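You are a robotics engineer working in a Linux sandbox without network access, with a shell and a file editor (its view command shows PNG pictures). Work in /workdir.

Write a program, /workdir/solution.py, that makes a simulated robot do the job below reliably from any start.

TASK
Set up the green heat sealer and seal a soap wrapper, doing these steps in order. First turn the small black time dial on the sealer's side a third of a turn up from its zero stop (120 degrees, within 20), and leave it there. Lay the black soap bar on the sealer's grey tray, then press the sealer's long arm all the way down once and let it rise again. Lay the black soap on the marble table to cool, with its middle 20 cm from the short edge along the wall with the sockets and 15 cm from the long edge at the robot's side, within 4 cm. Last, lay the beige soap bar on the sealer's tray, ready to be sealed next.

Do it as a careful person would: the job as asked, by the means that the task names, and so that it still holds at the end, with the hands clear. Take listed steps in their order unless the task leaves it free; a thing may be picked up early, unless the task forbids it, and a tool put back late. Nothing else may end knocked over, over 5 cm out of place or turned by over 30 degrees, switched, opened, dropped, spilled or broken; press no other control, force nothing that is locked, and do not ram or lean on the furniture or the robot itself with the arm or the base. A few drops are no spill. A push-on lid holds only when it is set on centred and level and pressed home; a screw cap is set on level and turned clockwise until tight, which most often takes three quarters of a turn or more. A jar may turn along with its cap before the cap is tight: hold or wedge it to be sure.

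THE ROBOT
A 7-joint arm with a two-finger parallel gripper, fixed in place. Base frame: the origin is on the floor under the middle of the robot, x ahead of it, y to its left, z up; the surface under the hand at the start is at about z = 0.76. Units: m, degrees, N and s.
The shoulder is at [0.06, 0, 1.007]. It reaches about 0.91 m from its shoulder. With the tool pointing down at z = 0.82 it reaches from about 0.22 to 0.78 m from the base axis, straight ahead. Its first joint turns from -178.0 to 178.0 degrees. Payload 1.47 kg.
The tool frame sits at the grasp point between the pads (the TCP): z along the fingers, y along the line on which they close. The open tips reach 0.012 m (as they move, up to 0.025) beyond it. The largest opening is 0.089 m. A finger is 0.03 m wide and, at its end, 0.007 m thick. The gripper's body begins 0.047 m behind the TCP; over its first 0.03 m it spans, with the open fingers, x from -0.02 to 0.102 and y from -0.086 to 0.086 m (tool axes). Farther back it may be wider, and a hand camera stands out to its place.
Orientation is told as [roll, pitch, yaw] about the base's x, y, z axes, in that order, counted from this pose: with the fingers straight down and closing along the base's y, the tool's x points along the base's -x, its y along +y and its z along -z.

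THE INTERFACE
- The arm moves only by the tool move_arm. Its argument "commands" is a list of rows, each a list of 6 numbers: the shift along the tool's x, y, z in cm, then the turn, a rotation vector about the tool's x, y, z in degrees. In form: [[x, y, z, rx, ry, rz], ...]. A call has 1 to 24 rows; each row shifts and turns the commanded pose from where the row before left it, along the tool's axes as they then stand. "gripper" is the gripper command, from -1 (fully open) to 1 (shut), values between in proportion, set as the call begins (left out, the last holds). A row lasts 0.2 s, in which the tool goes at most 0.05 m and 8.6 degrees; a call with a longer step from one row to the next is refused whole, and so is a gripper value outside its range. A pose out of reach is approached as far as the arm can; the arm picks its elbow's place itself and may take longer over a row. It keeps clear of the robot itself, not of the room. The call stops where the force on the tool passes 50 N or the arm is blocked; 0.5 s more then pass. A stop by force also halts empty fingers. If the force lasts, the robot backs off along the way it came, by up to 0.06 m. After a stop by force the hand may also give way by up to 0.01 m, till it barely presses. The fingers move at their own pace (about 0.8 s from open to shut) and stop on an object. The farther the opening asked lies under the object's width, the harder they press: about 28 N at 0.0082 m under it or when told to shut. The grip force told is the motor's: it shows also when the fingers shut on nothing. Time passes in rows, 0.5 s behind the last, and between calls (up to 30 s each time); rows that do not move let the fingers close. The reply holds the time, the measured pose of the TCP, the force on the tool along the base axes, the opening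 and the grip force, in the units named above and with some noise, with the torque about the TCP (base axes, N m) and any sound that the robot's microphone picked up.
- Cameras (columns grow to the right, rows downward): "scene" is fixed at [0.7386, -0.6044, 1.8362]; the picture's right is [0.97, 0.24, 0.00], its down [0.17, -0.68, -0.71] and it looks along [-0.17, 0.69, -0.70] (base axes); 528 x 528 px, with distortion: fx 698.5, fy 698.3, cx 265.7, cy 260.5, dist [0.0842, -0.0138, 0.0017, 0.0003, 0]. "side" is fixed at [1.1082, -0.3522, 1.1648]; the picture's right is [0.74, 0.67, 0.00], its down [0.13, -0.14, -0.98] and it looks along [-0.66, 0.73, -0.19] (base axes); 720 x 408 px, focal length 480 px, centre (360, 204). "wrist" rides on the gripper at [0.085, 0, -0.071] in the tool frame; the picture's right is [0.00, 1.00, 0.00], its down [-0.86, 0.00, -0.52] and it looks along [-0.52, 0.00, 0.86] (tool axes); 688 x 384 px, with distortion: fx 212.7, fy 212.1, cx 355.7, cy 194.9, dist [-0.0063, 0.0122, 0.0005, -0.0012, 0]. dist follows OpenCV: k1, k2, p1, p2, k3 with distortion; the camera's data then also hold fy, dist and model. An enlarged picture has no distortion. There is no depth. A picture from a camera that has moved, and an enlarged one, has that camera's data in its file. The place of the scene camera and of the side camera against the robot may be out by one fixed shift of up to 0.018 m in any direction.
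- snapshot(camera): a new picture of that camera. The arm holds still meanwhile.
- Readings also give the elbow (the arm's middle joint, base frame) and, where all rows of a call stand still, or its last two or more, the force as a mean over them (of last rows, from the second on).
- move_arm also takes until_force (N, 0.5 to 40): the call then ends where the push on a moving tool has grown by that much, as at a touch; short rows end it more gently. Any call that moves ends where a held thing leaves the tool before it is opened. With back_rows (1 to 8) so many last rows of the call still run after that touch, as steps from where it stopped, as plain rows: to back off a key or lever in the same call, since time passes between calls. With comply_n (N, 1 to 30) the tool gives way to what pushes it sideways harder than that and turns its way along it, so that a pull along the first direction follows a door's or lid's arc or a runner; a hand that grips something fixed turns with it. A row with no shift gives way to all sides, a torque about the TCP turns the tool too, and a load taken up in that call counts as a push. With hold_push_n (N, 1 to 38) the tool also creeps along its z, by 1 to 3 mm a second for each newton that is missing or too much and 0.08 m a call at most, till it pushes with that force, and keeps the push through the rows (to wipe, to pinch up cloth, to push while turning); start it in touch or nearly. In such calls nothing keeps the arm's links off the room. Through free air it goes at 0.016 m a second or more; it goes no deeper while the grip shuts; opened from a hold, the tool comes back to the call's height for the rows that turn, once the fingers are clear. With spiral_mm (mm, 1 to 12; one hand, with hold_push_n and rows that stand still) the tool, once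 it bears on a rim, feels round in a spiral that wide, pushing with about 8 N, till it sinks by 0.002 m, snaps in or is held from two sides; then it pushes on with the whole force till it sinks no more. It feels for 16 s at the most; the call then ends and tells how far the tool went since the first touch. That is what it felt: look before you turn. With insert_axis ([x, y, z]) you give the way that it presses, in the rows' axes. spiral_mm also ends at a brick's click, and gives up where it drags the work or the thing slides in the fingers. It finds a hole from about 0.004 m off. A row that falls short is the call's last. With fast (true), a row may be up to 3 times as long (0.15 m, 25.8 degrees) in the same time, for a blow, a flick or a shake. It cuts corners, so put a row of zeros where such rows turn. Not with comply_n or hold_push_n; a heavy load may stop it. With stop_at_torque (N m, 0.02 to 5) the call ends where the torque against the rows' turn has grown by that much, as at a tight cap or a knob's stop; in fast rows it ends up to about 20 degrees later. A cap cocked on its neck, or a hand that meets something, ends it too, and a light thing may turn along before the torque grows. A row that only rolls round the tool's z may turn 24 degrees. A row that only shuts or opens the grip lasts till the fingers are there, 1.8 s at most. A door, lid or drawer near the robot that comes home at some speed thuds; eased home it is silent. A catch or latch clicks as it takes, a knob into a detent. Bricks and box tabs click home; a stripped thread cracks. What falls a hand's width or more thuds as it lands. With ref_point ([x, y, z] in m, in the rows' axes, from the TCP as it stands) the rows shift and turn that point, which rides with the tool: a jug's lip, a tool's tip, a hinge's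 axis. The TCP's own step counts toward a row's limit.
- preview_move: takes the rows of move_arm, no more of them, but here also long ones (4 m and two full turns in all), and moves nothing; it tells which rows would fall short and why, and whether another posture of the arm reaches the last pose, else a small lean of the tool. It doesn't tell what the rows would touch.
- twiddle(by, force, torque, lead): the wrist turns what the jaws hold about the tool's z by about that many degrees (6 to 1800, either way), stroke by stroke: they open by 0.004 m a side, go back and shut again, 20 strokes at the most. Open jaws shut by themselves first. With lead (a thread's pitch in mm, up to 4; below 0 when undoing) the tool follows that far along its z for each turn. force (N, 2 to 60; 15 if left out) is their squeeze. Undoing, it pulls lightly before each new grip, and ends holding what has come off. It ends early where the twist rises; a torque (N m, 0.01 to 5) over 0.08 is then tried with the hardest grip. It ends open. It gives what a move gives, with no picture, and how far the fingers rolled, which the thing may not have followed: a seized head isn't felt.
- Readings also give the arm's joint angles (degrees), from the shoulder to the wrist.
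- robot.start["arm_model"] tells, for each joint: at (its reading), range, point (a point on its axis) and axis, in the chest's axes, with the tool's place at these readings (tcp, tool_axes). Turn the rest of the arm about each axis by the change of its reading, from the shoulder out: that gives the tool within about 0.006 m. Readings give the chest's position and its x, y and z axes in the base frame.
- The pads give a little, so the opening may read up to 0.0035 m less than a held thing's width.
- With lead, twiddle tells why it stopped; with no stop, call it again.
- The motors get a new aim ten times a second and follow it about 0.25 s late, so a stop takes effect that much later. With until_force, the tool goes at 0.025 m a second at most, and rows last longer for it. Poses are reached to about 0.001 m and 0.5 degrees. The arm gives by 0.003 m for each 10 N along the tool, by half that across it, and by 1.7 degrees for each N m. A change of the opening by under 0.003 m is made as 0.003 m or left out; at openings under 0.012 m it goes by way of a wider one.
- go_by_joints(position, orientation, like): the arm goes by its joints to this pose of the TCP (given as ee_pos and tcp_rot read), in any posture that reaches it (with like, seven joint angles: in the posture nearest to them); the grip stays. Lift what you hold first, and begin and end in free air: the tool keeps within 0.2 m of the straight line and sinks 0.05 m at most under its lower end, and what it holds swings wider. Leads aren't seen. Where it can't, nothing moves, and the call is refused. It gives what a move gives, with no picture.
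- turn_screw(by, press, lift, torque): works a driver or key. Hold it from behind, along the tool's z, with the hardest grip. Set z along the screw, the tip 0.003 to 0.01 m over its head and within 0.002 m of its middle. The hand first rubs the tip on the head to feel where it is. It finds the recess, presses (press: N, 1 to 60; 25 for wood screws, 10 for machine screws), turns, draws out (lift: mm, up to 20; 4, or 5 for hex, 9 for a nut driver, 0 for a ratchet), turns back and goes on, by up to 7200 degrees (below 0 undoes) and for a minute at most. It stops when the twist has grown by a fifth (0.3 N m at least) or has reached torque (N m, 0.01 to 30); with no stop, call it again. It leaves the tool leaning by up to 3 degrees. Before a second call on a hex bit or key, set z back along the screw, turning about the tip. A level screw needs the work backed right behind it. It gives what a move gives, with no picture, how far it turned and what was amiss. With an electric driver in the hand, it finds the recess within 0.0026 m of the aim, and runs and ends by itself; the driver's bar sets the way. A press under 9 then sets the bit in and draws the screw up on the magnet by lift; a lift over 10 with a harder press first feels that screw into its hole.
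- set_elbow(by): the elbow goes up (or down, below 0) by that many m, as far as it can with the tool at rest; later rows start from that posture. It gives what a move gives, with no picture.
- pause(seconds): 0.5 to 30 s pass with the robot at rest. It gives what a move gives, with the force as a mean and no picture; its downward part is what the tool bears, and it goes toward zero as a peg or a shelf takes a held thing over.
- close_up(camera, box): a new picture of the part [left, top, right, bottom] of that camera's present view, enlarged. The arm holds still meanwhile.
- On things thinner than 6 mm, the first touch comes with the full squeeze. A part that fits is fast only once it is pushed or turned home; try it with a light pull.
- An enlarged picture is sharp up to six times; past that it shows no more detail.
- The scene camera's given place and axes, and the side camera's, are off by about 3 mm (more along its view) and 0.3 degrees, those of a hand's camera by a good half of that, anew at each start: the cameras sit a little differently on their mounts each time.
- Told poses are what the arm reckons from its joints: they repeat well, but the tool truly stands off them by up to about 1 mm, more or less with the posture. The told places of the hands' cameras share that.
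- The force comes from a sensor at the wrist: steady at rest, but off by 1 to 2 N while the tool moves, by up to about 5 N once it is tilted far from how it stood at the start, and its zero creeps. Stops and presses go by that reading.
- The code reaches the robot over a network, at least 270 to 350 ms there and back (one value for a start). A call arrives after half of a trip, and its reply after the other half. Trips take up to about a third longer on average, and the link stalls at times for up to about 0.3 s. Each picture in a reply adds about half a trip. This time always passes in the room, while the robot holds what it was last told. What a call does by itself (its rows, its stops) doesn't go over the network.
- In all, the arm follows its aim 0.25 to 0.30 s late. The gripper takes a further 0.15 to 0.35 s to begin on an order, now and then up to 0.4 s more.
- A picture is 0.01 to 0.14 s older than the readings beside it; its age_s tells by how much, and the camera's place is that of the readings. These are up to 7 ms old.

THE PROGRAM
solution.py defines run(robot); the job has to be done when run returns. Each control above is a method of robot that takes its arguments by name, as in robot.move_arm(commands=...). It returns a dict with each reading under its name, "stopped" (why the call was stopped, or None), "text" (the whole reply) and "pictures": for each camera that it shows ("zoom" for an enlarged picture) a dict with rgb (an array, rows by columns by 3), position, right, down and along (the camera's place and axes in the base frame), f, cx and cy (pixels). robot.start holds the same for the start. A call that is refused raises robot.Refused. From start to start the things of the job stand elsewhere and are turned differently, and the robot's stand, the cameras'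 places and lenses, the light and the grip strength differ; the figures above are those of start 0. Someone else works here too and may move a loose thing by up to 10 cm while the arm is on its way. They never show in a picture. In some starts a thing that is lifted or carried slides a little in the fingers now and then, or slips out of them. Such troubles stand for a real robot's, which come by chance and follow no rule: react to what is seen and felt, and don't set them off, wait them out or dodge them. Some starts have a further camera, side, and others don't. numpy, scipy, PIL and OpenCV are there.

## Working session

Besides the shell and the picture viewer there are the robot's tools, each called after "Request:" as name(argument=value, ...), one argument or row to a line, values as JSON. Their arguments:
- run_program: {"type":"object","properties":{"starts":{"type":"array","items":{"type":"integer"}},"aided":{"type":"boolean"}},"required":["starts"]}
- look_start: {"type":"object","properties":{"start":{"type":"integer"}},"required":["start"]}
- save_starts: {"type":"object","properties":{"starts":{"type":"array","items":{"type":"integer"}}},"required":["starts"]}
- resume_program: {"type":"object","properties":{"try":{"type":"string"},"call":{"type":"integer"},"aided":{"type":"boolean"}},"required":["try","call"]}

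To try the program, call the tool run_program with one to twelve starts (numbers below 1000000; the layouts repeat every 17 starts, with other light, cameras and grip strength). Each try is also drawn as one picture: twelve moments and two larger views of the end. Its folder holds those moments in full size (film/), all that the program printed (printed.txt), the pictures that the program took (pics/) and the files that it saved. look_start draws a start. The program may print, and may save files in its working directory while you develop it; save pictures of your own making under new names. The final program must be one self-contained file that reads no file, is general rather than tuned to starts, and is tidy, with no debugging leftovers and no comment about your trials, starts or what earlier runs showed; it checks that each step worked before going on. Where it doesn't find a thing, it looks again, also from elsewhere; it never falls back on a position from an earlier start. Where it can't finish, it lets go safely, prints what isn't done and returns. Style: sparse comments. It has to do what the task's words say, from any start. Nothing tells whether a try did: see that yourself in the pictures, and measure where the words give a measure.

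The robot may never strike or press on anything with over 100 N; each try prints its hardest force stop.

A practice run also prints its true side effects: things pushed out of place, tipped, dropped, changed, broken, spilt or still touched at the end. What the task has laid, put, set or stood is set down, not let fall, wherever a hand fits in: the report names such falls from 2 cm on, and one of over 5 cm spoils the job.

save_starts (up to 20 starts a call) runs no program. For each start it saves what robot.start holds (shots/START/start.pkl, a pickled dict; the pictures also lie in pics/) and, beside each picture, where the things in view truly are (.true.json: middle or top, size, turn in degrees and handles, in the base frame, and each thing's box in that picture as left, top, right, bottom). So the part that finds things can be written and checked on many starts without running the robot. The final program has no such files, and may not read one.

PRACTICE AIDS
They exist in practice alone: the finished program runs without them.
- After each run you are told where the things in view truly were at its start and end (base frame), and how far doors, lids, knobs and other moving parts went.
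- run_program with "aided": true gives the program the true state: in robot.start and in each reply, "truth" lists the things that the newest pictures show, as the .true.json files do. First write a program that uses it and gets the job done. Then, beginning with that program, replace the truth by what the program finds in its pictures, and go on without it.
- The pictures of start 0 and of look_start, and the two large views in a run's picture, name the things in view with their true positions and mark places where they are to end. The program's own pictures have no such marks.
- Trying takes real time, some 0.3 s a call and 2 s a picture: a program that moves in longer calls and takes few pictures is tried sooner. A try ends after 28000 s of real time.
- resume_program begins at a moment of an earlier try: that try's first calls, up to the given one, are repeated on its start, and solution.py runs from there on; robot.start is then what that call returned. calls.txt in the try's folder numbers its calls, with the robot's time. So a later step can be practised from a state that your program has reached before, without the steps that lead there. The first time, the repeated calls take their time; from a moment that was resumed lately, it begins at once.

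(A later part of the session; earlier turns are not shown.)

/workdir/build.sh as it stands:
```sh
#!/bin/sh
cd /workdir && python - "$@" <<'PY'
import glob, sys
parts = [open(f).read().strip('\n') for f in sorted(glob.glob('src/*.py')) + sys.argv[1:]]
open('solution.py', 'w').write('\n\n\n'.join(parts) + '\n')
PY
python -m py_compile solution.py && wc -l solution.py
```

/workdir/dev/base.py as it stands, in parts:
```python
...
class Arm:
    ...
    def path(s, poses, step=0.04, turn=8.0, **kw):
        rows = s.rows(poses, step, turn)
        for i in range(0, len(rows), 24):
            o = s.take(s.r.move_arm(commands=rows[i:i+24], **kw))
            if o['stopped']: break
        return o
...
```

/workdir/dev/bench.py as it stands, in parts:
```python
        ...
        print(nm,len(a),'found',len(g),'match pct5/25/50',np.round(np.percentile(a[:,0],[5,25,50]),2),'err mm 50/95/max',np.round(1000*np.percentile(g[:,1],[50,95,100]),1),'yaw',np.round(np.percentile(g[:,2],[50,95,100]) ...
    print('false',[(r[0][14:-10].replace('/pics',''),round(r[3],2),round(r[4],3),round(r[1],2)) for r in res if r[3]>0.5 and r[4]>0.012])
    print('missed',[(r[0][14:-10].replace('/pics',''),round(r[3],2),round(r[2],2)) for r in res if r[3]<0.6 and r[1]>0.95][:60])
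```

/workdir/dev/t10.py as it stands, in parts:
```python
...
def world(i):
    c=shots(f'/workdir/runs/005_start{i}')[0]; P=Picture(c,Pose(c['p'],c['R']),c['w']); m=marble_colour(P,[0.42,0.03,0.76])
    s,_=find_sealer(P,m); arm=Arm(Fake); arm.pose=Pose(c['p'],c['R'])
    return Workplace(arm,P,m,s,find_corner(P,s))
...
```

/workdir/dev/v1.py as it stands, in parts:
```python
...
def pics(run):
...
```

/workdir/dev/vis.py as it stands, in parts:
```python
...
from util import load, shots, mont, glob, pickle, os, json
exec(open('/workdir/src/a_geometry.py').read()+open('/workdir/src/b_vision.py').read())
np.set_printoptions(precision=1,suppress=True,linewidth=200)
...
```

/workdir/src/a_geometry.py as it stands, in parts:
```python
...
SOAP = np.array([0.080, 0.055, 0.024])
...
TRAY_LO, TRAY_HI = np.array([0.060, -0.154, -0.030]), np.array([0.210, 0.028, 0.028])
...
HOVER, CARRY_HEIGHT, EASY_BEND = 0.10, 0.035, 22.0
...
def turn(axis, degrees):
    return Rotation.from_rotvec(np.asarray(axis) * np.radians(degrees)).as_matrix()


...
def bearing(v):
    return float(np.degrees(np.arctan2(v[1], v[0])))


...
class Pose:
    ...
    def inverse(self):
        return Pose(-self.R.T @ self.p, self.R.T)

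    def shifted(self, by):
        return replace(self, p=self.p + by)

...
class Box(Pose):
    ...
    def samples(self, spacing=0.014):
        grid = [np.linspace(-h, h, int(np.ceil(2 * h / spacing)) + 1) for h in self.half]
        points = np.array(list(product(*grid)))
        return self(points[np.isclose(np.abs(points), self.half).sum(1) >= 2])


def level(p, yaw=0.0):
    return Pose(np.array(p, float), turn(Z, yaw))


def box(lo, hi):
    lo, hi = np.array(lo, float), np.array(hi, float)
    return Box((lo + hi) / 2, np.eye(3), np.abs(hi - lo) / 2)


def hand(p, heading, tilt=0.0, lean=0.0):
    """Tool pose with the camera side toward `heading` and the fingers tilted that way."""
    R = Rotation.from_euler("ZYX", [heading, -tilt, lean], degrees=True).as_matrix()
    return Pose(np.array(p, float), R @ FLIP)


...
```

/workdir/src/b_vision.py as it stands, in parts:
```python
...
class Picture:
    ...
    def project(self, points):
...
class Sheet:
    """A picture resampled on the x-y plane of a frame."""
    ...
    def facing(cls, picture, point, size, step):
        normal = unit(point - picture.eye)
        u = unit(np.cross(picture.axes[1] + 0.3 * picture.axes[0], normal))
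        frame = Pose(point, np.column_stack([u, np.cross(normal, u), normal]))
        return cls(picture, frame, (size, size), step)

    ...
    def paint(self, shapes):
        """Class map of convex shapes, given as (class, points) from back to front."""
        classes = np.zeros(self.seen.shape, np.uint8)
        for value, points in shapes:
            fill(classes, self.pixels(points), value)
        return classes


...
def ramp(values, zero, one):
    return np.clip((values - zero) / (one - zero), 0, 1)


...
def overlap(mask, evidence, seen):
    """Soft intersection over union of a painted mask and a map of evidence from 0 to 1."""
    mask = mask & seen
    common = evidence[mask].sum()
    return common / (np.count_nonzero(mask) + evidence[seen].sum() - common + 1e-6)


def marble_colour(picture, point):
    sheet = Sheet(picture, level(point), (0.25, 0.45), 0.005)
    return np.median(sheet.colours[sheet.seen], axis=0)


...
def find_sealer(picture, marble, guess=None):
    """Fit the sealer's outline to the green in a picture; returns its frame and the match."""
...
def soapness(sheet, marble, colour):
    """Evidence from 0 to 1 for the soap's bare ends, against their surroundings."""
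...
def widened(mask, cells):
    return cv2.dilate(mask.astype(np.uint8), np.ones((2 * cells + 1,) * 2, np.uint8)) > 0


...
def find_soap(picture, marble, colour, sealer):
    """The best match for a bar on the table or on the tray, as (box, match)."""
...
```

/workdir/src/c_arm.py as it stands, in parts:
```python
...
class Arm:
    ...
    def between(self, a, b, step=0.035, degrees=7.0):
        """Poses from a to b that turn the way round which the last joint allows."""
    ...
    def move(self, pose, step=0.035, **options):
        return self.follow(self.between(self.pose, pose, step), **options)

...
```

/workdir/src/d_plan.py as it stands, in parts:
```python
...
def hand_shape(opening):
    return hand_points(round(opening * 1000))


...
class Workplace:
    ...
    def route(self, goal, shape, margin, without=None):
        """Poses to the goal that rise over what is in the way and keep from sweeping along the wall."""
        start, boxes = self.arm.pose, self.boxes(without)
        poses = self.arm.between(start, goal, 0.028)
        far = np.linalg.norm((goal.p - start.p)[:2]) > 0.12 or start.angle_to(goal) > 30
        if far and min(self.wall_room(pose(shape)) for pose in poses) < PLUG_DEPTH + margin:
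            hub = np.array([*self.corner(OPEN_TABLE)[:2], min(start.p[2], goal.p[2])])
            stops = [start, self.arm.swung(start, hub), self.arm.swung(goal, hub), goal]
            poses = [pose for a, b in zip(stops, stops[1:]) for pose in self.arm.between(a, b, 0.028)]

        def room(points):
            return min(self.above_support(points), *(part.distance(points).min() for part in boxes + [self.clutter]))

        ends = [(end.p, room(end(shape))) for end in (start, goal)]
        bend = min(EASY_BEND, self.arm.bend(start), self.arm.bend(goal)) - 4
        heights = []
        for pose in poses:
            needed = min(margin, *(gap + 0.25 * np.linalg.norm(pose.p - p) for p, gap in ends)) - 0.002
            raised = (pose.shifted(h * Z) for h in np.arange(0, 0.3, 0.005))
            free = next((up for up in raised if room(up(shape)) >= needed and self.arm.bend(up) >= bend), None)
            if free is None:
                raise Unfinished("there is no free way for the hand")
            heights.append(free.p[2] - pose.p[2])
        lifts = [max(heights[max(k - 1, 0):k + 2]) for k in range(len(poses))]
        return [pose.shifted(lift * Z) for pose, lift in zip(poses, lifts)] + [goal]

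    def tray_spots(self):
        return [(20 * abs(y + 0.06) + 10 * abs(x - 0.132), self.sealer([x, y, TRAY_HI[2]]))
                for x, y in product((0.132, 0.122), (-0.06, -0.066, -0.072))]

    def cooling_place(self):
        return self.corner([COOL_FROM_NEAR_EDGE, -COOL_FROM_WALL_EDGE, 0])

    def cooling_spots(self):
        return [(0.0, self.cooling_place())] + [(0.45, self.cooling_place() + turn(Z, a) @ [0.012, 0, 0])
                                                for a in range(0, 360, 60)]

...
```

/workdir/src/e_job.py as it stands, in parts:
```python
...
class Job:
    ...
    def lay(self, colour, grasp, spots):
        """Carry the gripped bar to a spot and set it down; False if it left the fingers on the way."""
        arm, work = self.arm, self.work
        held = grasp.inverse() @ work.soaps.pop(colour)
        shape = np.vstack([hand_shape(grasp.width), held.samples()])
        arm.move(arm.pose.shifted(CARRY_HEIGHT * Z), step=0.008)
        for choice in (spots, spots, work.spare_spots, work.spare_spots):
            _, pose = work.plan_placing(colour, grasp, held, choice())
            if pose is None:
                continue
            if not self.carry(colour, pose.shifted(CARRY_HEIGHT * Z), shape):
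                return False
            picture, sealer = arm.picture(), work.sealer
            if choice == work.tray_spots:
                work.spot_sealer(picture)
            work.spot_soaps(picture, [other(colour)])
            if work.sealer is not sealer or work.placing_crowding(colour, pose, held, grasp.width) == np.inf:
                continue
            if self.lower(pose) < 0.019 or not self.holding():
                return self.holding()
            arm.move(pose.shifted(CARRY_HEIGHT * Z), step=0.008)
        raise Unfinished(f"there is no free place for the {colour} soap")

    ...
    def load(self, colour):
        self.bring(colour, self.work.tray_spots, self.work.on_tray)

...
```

```bash
cd /workdir && cat > dev/v4.py <<'EOF'
import sys,re; sys.path.insert(0,'/workdir/dev')
from v1 import *
def numbered(run):
    P=pics(run); ns=[int(m) for m in re.findall(r'#(\d+) (?:snapshot|close_up)',open(run+'/dev.log').read())]
    return dict(zip(ns,[P[k] for k in sorted(P)]))
if __name__=='__main__':
    P=numbered('/workdir/runs/014_start30'); marble=S.marble_colour(P[3][0],[0.42,0.03,0.76]); sealer=S.level([0.62,0.35,0.79])
    for n in P:
        if 30<n<82:
            s,m=S.find_sealer(P[n][0],marble,sealer); print(n,np.round(s.p,3),round(S.bearing(s.R[:,0]),1),round(m,2),end=' | ')
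    rows=[]
    for n,spot in ((70,(0.641,0.235,0.772)),(88,(0.751,0.283,0.83)),(92,(0.751,0.283,0.83)),(114,(0.751,0.283,0.83)),(128,(0.751,0.283,0.83))):
        pic,c,_=P[n]; sh=S.Sheet.facing(pic,np.array(spot),0.17,0.00065); px=pic.project(sh.points).astype(np.float32)
        rgb=cv2.remap(np.ascontiguousarray(c['rgb'][...,::-1]),px,None,cv2.INTER_LINEAR)
        g=lambda a:cv2.cvtColor(np.clip(a*255,0,255).astype(np.uint8),cv2.COLOR_GRAY2BGR)
        rows.append(np.vstack([rgb,g(S.soapness(sh,marble,'black'))]))
    cv2.imwrite('/workdir/dev/m1.png',np.hstack(rows))
EOF
python dev/v4.py
```

```text
31 [0.62 0.35 0.79] 1.1 0.76 | 34 [0.619 0.35  0.79 ] 2.1 0.89 | 36 [0.618 0.353 0.79 ] 1.5 0.81 | 39 [0.62 0.35 0.79] 0.0 0.0 | 45 [0.62 0.35 0.79] -0.1 0.88 | 47 [0.619 0.35  0.79 ] 2.1 0.9 | 49 [0.619 0.352 0.79 ] 0.4 0.82 | 53 [0.619 0.35  0.79 ] -0.4 0.88 | 56 [0.618 0.349 0.79 ] 1.3 0.88 | 58 [0.619 0.35  0.79 ] -2.7 0.84 | 61 [0.617 0.354 0.79 ] -0.5 0.82 | 68 [0.62  0.351 0.79 ] 0.1 0.91 | 70 [0.619 0.35  0.79 ] 0.5 0.84 | 72 [0.62  0.351 0.79 ] 1.9 0.87 | 75 [0.618 0.353 0.79 ] 2.6 0.78 | 79 [0.627 0.348 0.79 ] 3.0 0.84 | 81 [0.627 0.346 0.79 ] 3.6 0.82 | 
```

View /workdir/dev/m1.png

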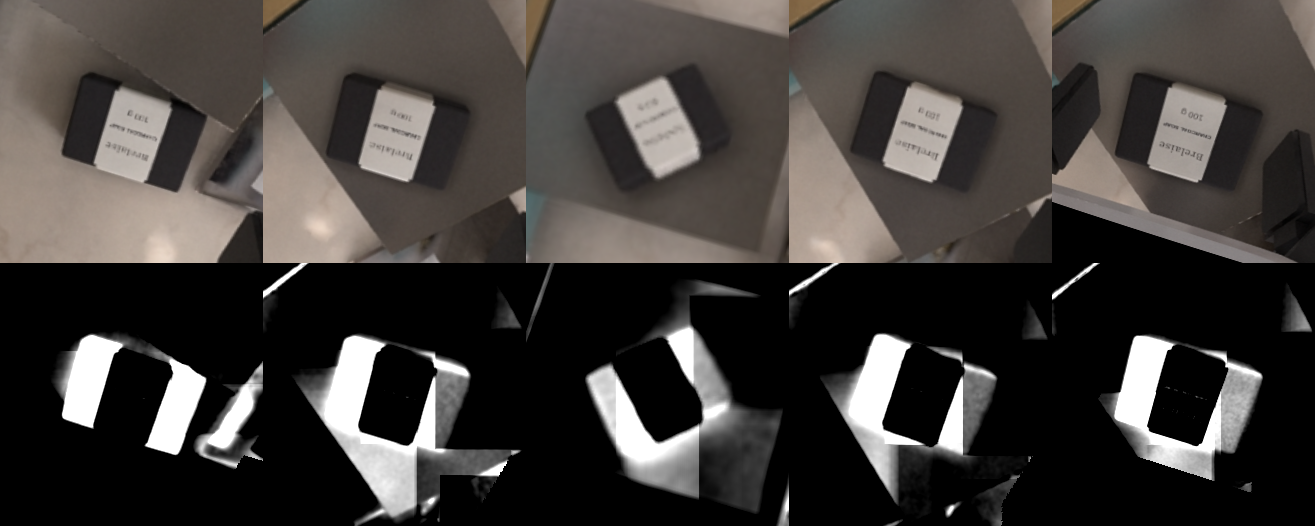

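```bash
cd /workdir && cat > dev/t16.py <<'EOF'
from t10 import *
w=world(1); w.corner=w.corner.shifted(np.array([0.62,0.35,0.79])-w.sealer.p); w.sealer=level([0.62,0.35,0.79]); w.soaps={}
class Far:
    def distance(s,p): return np.ones(len(p))
w.clutter=Far()
g=hand([0.6392,0.2344,0.7831],14.2,18); bar=Box(np.array([0.6408,0.2348,0.772]),turn(Z,104.2),SOAP/2); held=g.inverse()@bar
w.arm.pose=g.shifted(CARRY_HEIGHT*Z); shape=np.vstack([hand_shape(0.08),held.samples()])
r=[w.arm.pose]+w.route(hand([0.7506,0.2766,0.877],45,18),shape,0.018,'black'); tray=w.sealer@box(TRAY_LO,TRAY_HI)
for a,b in zip(r,r[1:]):
    print(b.p,'least gap to tray on the leg %.1f mm'%(1000*min(tray.distance(p(held.samples(0.004))).min() for p in w.arm.between(a,b,0.002))))
EOF
cd dev && python t16.py; cd ..; python - <<'EOF'
import re,glob,numpy as np
o=[]
for f in sorted(glob.glob('/workdir/runs/01[0-4]_*/dev.log')):
    m=[float(x) for x in re.findall(r"find_soap \['black'\] \(<\[\S+ +\S+ +0\.8(?:29|30)\d* *\] h\S+ t-?0.0 l-?0.0>, ([0-9.]+)",open(f).read())]
    if m: o.append((round(float(np.median(m)),2),round(min(m),2),f.split('/')[-2]))
print(sorted(o)[:12])
EOF
python dev/bench.py black base | sed 's/np.float64//g' | cut -c1-700
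```

```text
[0.661 0.243 0.85 ] least gap to tray on the leg -8.7 mm
[0.684 0.251 0.862] least gap to tray on the leg 9.6 mm
[0.706 0.26  0.868] least gap to tray on the leg 21.1 mm
[0.728 0.268 0.87 ] least gap to tray on the leg 27.5 mm
[0.751 0.277 0.877] least gap to tray on the leg 29.6 mm
[0.751 0.277 0.877] least gap to tray on the leg 35.9 mm
[(0.61, 0.57, '014_start30'), (0.7, 0.64, '011_start11'), (0.71, 0.67, '013_start22'), (0.71, 0.68, '013_start19'), (0.72, 0.66, '013_start28'), (0.73, 0.62, '014_start1004'), (0.73, 0.68, '013_start18'), (0.75, 0.68, '011_start8'), (0.76, 0.7, '010_start12'), (0.77, 0.74, '014_start1003'), (0.78, 0.5, '010_start3'), (0.78, 0.64, '013_start26')]
table near 135 found 130 match pct5/25/50 [0.64 0.7  0.75] err mm 50/95/max [ 2.   6.  16.2] yaw [ 0.6  9.7 20.9]
table far 64 found 63 match pct5/25/50 [0.76 0.77 0.8 ] err mm 50/95/max [3.2 6.5 7.6] yaw [0.4 1.4 2. ]
tray 105 found 105 match pct5/25/50 [0.69 0.76 0.8 ] err mm 50/95/max [1.7 3.6 4.3] yaw [0.9 3.  4.7]
false [('009_start12/064', 0.65, (0.016), (0.98)), ('009_start12/077', 0.65, (0.014), (0.98)), ('009_start12/103', 0.63, (0.016), (0.98)), ('009_start12/141', 0.66, (0.013), (0.92)), ('009_start12/154', 0.64, (0.016), (0.98)), ('009_start2/057', 0.66, (0.019), (0.61)), ('009_start2/073', 0.54, (0.111), (0.2)), ('009_start3/075', 0.53, (0.108), (0.22)), ('009_start3/213', 0.5, (0.442), (0.0)), ('009_start4/105', 0.64, (0.021), (0.59)), ('009_start4/126', 0.5, (0.46), (0.0)), ('009_start5/006', 0.52, (0.54), (0.0)), ('009_start5/075', 0.77, (0.013), (1.0)), ('009_start5/079', 0.77, (0.013), (1.0)), ('009_start5/081', 0.72, (0.013), (0.98)), ('009_start5/086', 0.79, (0.013), (1.0)), ('009_start
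missed [('009_start12/116', 0.0, (0.12)), ('009_start12/166', 0.0, (0.12)), ('009_start12/179', 0.0, (0.12)), ('009_start12/191', 0.0, (0.12)), ('009_start12/203', 0.0, (0.12)), ('011_start5/141', 0.0, (0.33))]
```

```bash
cd /workdir && python - <<'EOF'
def sub(p, pairs):
    s=open(p).read()
    for a,b in pairs:
        assert s.count(a)==1,(p,a,s.count(a))
        s=s.replace(a,b)
    open(p,'w').write(s)
sub('src/d_plan.py',[('''        lifts = [max(heights[max(k - 1, 0):k + 2]) for k in range(len(poses))]
        return [pose.shifted(lift * Z) for pose, lift in zip(poses, lifts)] + [goal]
''','''        lifts = [max(heights[max(k - 1, 0):k + 2]) for k in range(len(poses))]
        poses = [pose.shifted(lift * Z) for pose, lift in zip(poses, lifts)]

        # Straight up and straight down at the ends, with a halt so that the arm doesn't cut the corner.
        up = [start.shifted(max(poses[0].p[2] - start.p[2], 0) * Z)] * 2 if lifts[0] else []
        return up + poses + ([poses[-1], goal] if lifts[-1] else [])

    def way_out(self, soap):
        """The shift that draws a bar on the table clear of the tray's overhang."""
        below, points = self.sealer @ box(TRAY_LO, TRAY_HI - 0.02 * Z), soap.samples()
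        shifts = (-d * self.sealer.R[:, 0] for d in np.arange(0, 0.05, 0.004))
        return next((shift for shift in shifts if below.distance(points + shift).min() > 0.008), np.zeros(3))
''')])
sub('src/e_job.py',[('''        held = grasp.inverse() @ work.soaps.pop(colour)
        shape = np.vstack([hand_shape(grasp.width), held.samples()])
''','''        held = grasp.inverse() @ work.soaps.pop(colour)
        shape = np.vstack([hand_shape(grasp.width), held.samples()])
        way_out = work.way_out(grasp @ held)
        if way_out.any():
            arm.move(arm.pose.shifted(way_out + 0.008 * Z), step=0.004, until_force=5)
''')])
EOF
cd dev && python t16.py; cd ..
cat > dev/var_k.py <<'EOF'
_old=soapness
def soapness(sheet, marble, colour):
    if colour != "black" or not sheet.seen.any(): return _old(sheet, marble, colour)
    light, red, yellow = np.moveaxis(sheet.colours - marble, -1, 0)
    ground = np.clip(np.median(light[sheet.seen]), -0.7, 0)
    kernel = np.ones((2 * round(0.03 / sheet.step) + 1,) * 2, np.uint8)
    dip = cv2.morphologyEx(np.minimum(light, ground + 0.1), cv2.MORPH_BLACKHAT, kernel) / (1 + 0.7 * ground)
    return ramp(dip, 0.35, 0.85) * ramp(np.abs(red), 0.2, 0.12) * sheet.seen
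EOF
sed -i "s/if r\[3\]>0.5 and r\[4\]>0.012\])/if r[3]>0.55 and r[4]>0.02])/" dev/bench.py
python dev/bench.py black k dev/var_k.py | sed 's/np.float64//g' | cut -c1-1200
python - <<'EOF'
import pickle,numpy as np
b=pickle.load(open('/workdir/dev/res_black_base.pkl','rb'))
print('base false',[(r[0][14:-10].replace('/pics',''),round(r[3],2),round(float(r[4]),3),round(float(r[1]),2)) for r in b if r[3]>0.55 and r[4]>0.02])
EOF
cat > dev/v5.py <<'EOF'
from v4 import *
P=numbered('/workdir/runs/014_start30'); marble=S.marble_colour(P[3][0],[0.42,0.03,0.76]); sealer=S.level([0.629,0.347,0.79],3)
for var in [None]+sys.argv[1:]:
    if var: exec(open(var).read(),S.__dict__)
    print(var,[(n,round(float(m),2),np.round(s.p[:2],3).tolist(),round(S.bearing(s.R[:,0]))) for n in (88,92,94,112,114,118,120,126,128) for s,m in [S.find_soap(P[n][0],marble,'black',sealer)]])
EOF
cd dev && python v5.py var_k.py
```

```text
[0.639 0.234 0.85 ] least gap to tray on the leg 2.7 mm
[0.639 0.234 0.85 ] least gap to tray on the leg 9.2 mm
[0.661 0.243 0.85 ] least gap to tray on the leg 8.8 mm
[0.684 0.251 0.862] least gap to tray on the leg 9.6 mm
[0.706 0.26  0.868] least gap to tray on the leg 21.1 mm
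[0.728 0.268 0.87 ] least gap to tray on the leg 27.5 mm
[0.751 0.277 0.877] least gap to tray on the leg 29.6 mm
table near 135 found 124 match pct5/25/50 [0.   0.67 0.73] err mm 50/95/max [ 2.2  4.1 18.6] yaw [ 0.5  3.5 21.2]
table far 64 found 63 match pct5/25/50 [0.73 0.76 0.8 ] err mm 50/95/max [3.2 6.4 7.6] yaw [0.4 1.2 2. ]
tray 105 found 105 match pct5/25/50 [0.69 0.77 0.81] err mm 50/95/max [2.2 3.8 4.4] yaw [0.4 1.  1.4]
false [('010_start12/055', 0.6, (0.047), (0.64)), ('011_start8/006', 0.69, (0.032), (0.73))]
missed [('009_start12/064', 0.0, (0.12)), ('009_start12/077', 0.0, (0.12)), ('009_start12/090', 0.0, (0.12)), ('009_start12/116', 0.0, (0.12)), ('009_start12/129', 0.0, (0.12)), ('009_start12/154', 0.0, (0.12)), ('009_start12/166', 0.0, (0.12)), ('009_start12/179', 0.0, (0.12)), ('009_start12/191', 0.0, (0.12)), ('009_start12/203', 0.0, (0.12)), ('010_start12/050', 0.0, (0.12)), ('011_start5/141', 0.0, (0.33))]
base false [('009_start4/105', 0.64, 0.021, 0.59), ('011_start15/135', 0.55, 0.46, 0.0), ('011_start16/058', 0.66, 0.02, 0.58), ('011_start8/006', 0.69, 0.03, 0.73)]
None [(88, 0.56, [0.751, 0.283], 135), (92, 0.61, [0.754, 0.285], 142), (94, 0.61, [0.754, 0.284], 140), (112, 0.62, [0.753, 0.284], 139), (114, 0.56, [0.75, 0.282], 133), (118, 0.62, [0.753, 0.284], 140), (120, 0.59, [0.751, 0.283], 134), (126, 0.61, [0.752, 0.282], 134), (128, 0.62, [0.753, 0.282], 134)]
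var_k.py [(88, 0.61, [0.752, 0.284], 134), (92, 0.57, [0.749, 0.278], 136), (94, 0.59, [0.749, 0.28], 134), (112, 0.59, [0.75, 0.28], 137), (114, 0.62, [0.752, 0.283], 134), (118, 0.62, [0.752, 0.282], 134), (120, 0.63, [0.752, 0.283], 135), (126, 0.65, [0.752, 0.282], 135), (128, 0.67, [0.753, 0.283], 134)]
```

```bash
cd /workdir/dev && cat > v6.py <<'EOF'
from v4 import *
for var in sys.argv[1:]: exec(open(var).read(),S.__dict__)
rows=[]
for run,ns,sealer in (('014_start30',(88,92,128),S.level([0.629,0.347,0.79],3)),('011_start11',None,S.level([0.67,0.25,0.79])),('013_start22',None,S.level([0.62,0.3,0.79]))):
    P=numbered('/workdir/runs/'+run); marble=S.marble_colour(P[3][0],[0.42,0.03,0.76])
    if ns is None: ns=[n for n in P if 49<n<56][:2]
    for n in ns:
        pic,c,_=P[n]; s,m=S.find_soap(pic,marble,'black',sealer)
        if s is None: continue
        sh=S.Sheet.facing(pic,s.p,0.17,0.001); px=pic.project(sh.points).astype(np.float32)
        rgb=cv2.remap(np.ascontiguousarray(c['rgb'][...,::-1]),px,None,cv2.INTER_LINEAR); ev=S.soapness(sh,marble,'black')
        slabs=[(k,s(p)) for k,p in S.SOAP_SLABS]; cl=sh.paint(sorted(slabs,key=lambda q:-np.linalg.norm(q[1].mean(0)-sh.eye)))
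        l=sh.colours[...,0]-marble[0]; ring=S.widened(cl,10)&~S.widened(cl,3)
        print(run,n,'m %.2f ov %.2f'%(m,S.overlap(cl>1,ev,sh.seen&S.widened(cl,6))),'ends',np.round([np.median(l[cl==k]) for k in (2,3)],2),'ring',np.round(np.percentile(l[ring],[10,50,90]),2),'median %.2f'%np.median(l[sh.seen]),'ev',np.round([ev[cl==k].mean() for k in (1,2,3)],2))
        g=lambda a:cv2.cvtColor(np.clip(a*255,0,255).astype(np.uint8),cv2.COLOR_GRAY2BGR)
        rows.append(np.vstack([rgb,g(ev),g(cl/3)]))
cv2.imwrite('/workdir/dev/m1.png',np.hstack(rows))
EOF
python v6.py var_k.py
```

```text
014_start30 88 m 0.61 ov 0.61 ends [-1.49 -1.59] ring [-1.06 -0.93 -0.79] median -0.88 ev [0.15 1.   1.  ]
014_start30 92 m 0.57 ov 0.57 ends [-1.47 -1.52] ring [-1.07 -0.96 -0.87] median -0.80 ev [0.14 1.   1.  ]
014_start30 128 m 0.67 ov 0.67 ends [-1.66 -1.67] ring [-1.14 -0.97 -0.74] median -0.87 ev [0.15 1.   1.  ]
011_start11 51 m 0.68 ov 0.66 ends [-1.6  -1.61] ring [-0.96 -0.82 -0.66] median -0.76 ev [0.14 1.   0.99]
011_start11 53 m 0.78 ov 0.77 ends [-1.48 -1.49] ring [-0.86 -0.74 -0.64] median -0.67 ev [0.07 1.   0.99]
013_start22 50 m 0.82 ov 0.81 ends [-1.13 -1.18] ring [-0.75 -0.55 -0.06] median -0.51 ev [0.1  0.99 0.99]
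013_start22 52 m 0.78 ov 0.78 ends [-1.16 -1.18] ring [-0.84 -0.56 -0.44] median -0.43 ev [0.04 0.99 0.99]
```

View /workdir/dev/m1.png

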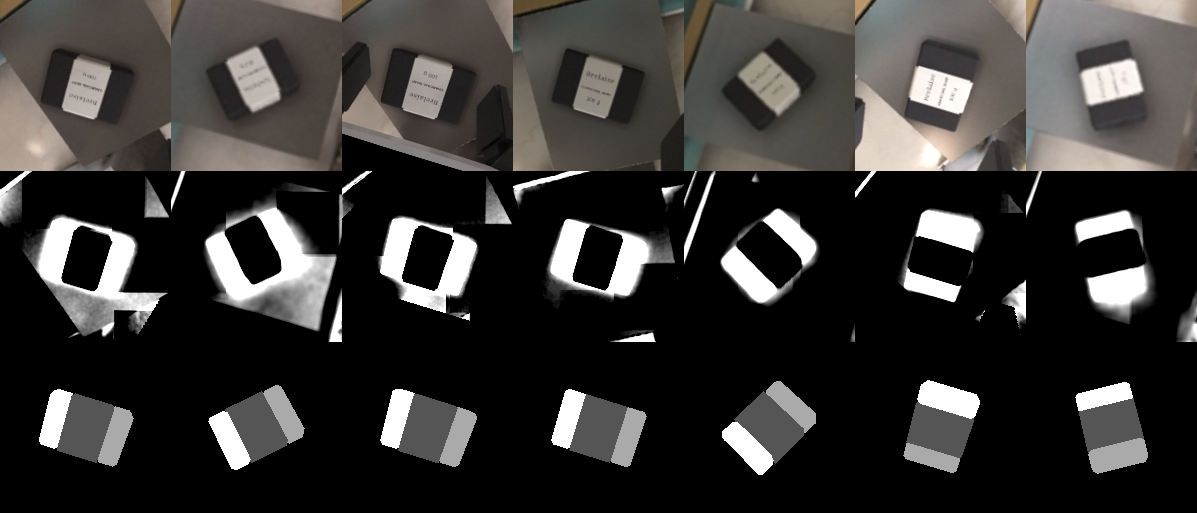

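```bash
cd /workdir && sed -i 's/-0.7, 0)/-1.2, 0)/; s/(1 + 0.7 \* ground)/(1 + 0.3 * ground)/' dev/var_k.py && python dev/bench.py black k dev/var_k.py | sed 's/np.float64//g' | cut -c1-1000; cd dev && python v5.py var_k.py | tail -1
```

```text
table near 135 found 127 match pct5/25/50 [0.   0.69 0.74] err mm 50/95/max [ 2.1  4.2 17.4] yaw [ 0.5  3.8 21.6]
table far 64 found 63 match pct5/25/50 [0.75 0.77 0.8 ] err mm 50/95/max [3.2 6.4 7.5] yaw [0.4 1.2 1.8]
tray 105 found 105 match pct5/25/50 [0.8  0.84 0.86] err mm 50/95/max [2.1 3.7 4.1] yaw [0.3 1.  1.8]
false [('009_start2/234', 0.56, (0.445), (0.0)), ('009_start2/311', 0.57, (0.446), (0.0)), ('009_start4/105', 0.64, (0.021), (0.59)), ('009_start5/117', 0.56, (0.107), (0.27)), ('010_start7/104', 0.67, (0.021), (0.56)), ('011_start11/124', 0.56, (0.46), (0.0)), ('011_start15/135', 0.57, (0.462), (0.0)), ('011_start8/006', 0.69, (0.032), (0.73))]
missed [('009_start12/064', 0.0, (0.12)), ('009_start12/077', 0.0, (0.12)), ('009_start12/090', 0.0, (0.12)), ('009_start12/103', 0.0, (0.12)), ('009_start12/116', 0.0, (0.12)), ('009_start12/154', 0.0, (0.12)), ('009_start12/191', 0.0, (0.12)), ('009_start12/203', 0.0, (0.12)), ('011_start5/141', 0.0, (0.33))]
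var_k.py [(88, 0.78, [0.753, 0.283], 135), (92, 0.79, [0.753, 0.283], 135), (94, 0.78, [0.753, 0.282], 135), (112, 0.79, [0.752, 0.282], 135), (114, 0.78, [0.753, 0.283], 134), (118, 0.79, [0.752, 0.282], 135), (120, 0.78, [0.753, 0.283], 135), (126, 0.79, [0.753, 0.282], 134), (128, 0.79, [0.753, 0.282], 135)]
```

```bash
cd /workdir && python - <<'EOF'
p='src/b_vision.py'; s=open(p).read()
a='''        kernel = np.ones((2 * round(0.03 / sheet.step) + 1,) * 2, np.uint8)
        light = np.minimum(light, 0.1)
        dip = cv2.morphologyEx(light, cv2.MORPH_BLACKHAT, kernel)
'''
b='''        ground = np.clip(np.median(light[sheet.seen]), -1.2, 0) if sheet.seen.any() else 0.0
        kernel = np.ones((2 * round(0.03 / sheet.step) + 1,) * 2, np.uint8)
        dip = cv2.morphologyEx(np.minimum(light, ground + 0.1), cv2.MORPH_BLACKHAT, kernel) / (1 + 0.3 * ground)
'''
assert a in s; open(p,'w').write(s.replace(a,b))
EOF
cat > dev/forces.py <<'EOF'
"""Largest side forces outside the dial and the lever, and any sounds."""
import sys,glob,re,numpy as np
for d in sorted(glob.glob('/workdir/runs/%s_start*'%sys.argv[1]),key=lambda s:int(s.split('start')[-1])):
    part='';out=[]
    for l in open(d+'/dev.log'):
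        s=l.strip()
        if s.startswith('> '): part=s.split()[1]
        m=re.search(r'^(#\d+).* F (\[[^\]]*\])',s)
        if m and part not in('press_home','stroke','feel_for_label') and np.linalg.norm(eval(m[2]))>5.5: out.append((m[1],part,m[2]))
    if out: print(d.split('/')[-1],out)
EOF
python dev/forces.py '01[34]'; ./build.sh dev/hooks.py
```

```text
1312 solution.py
```

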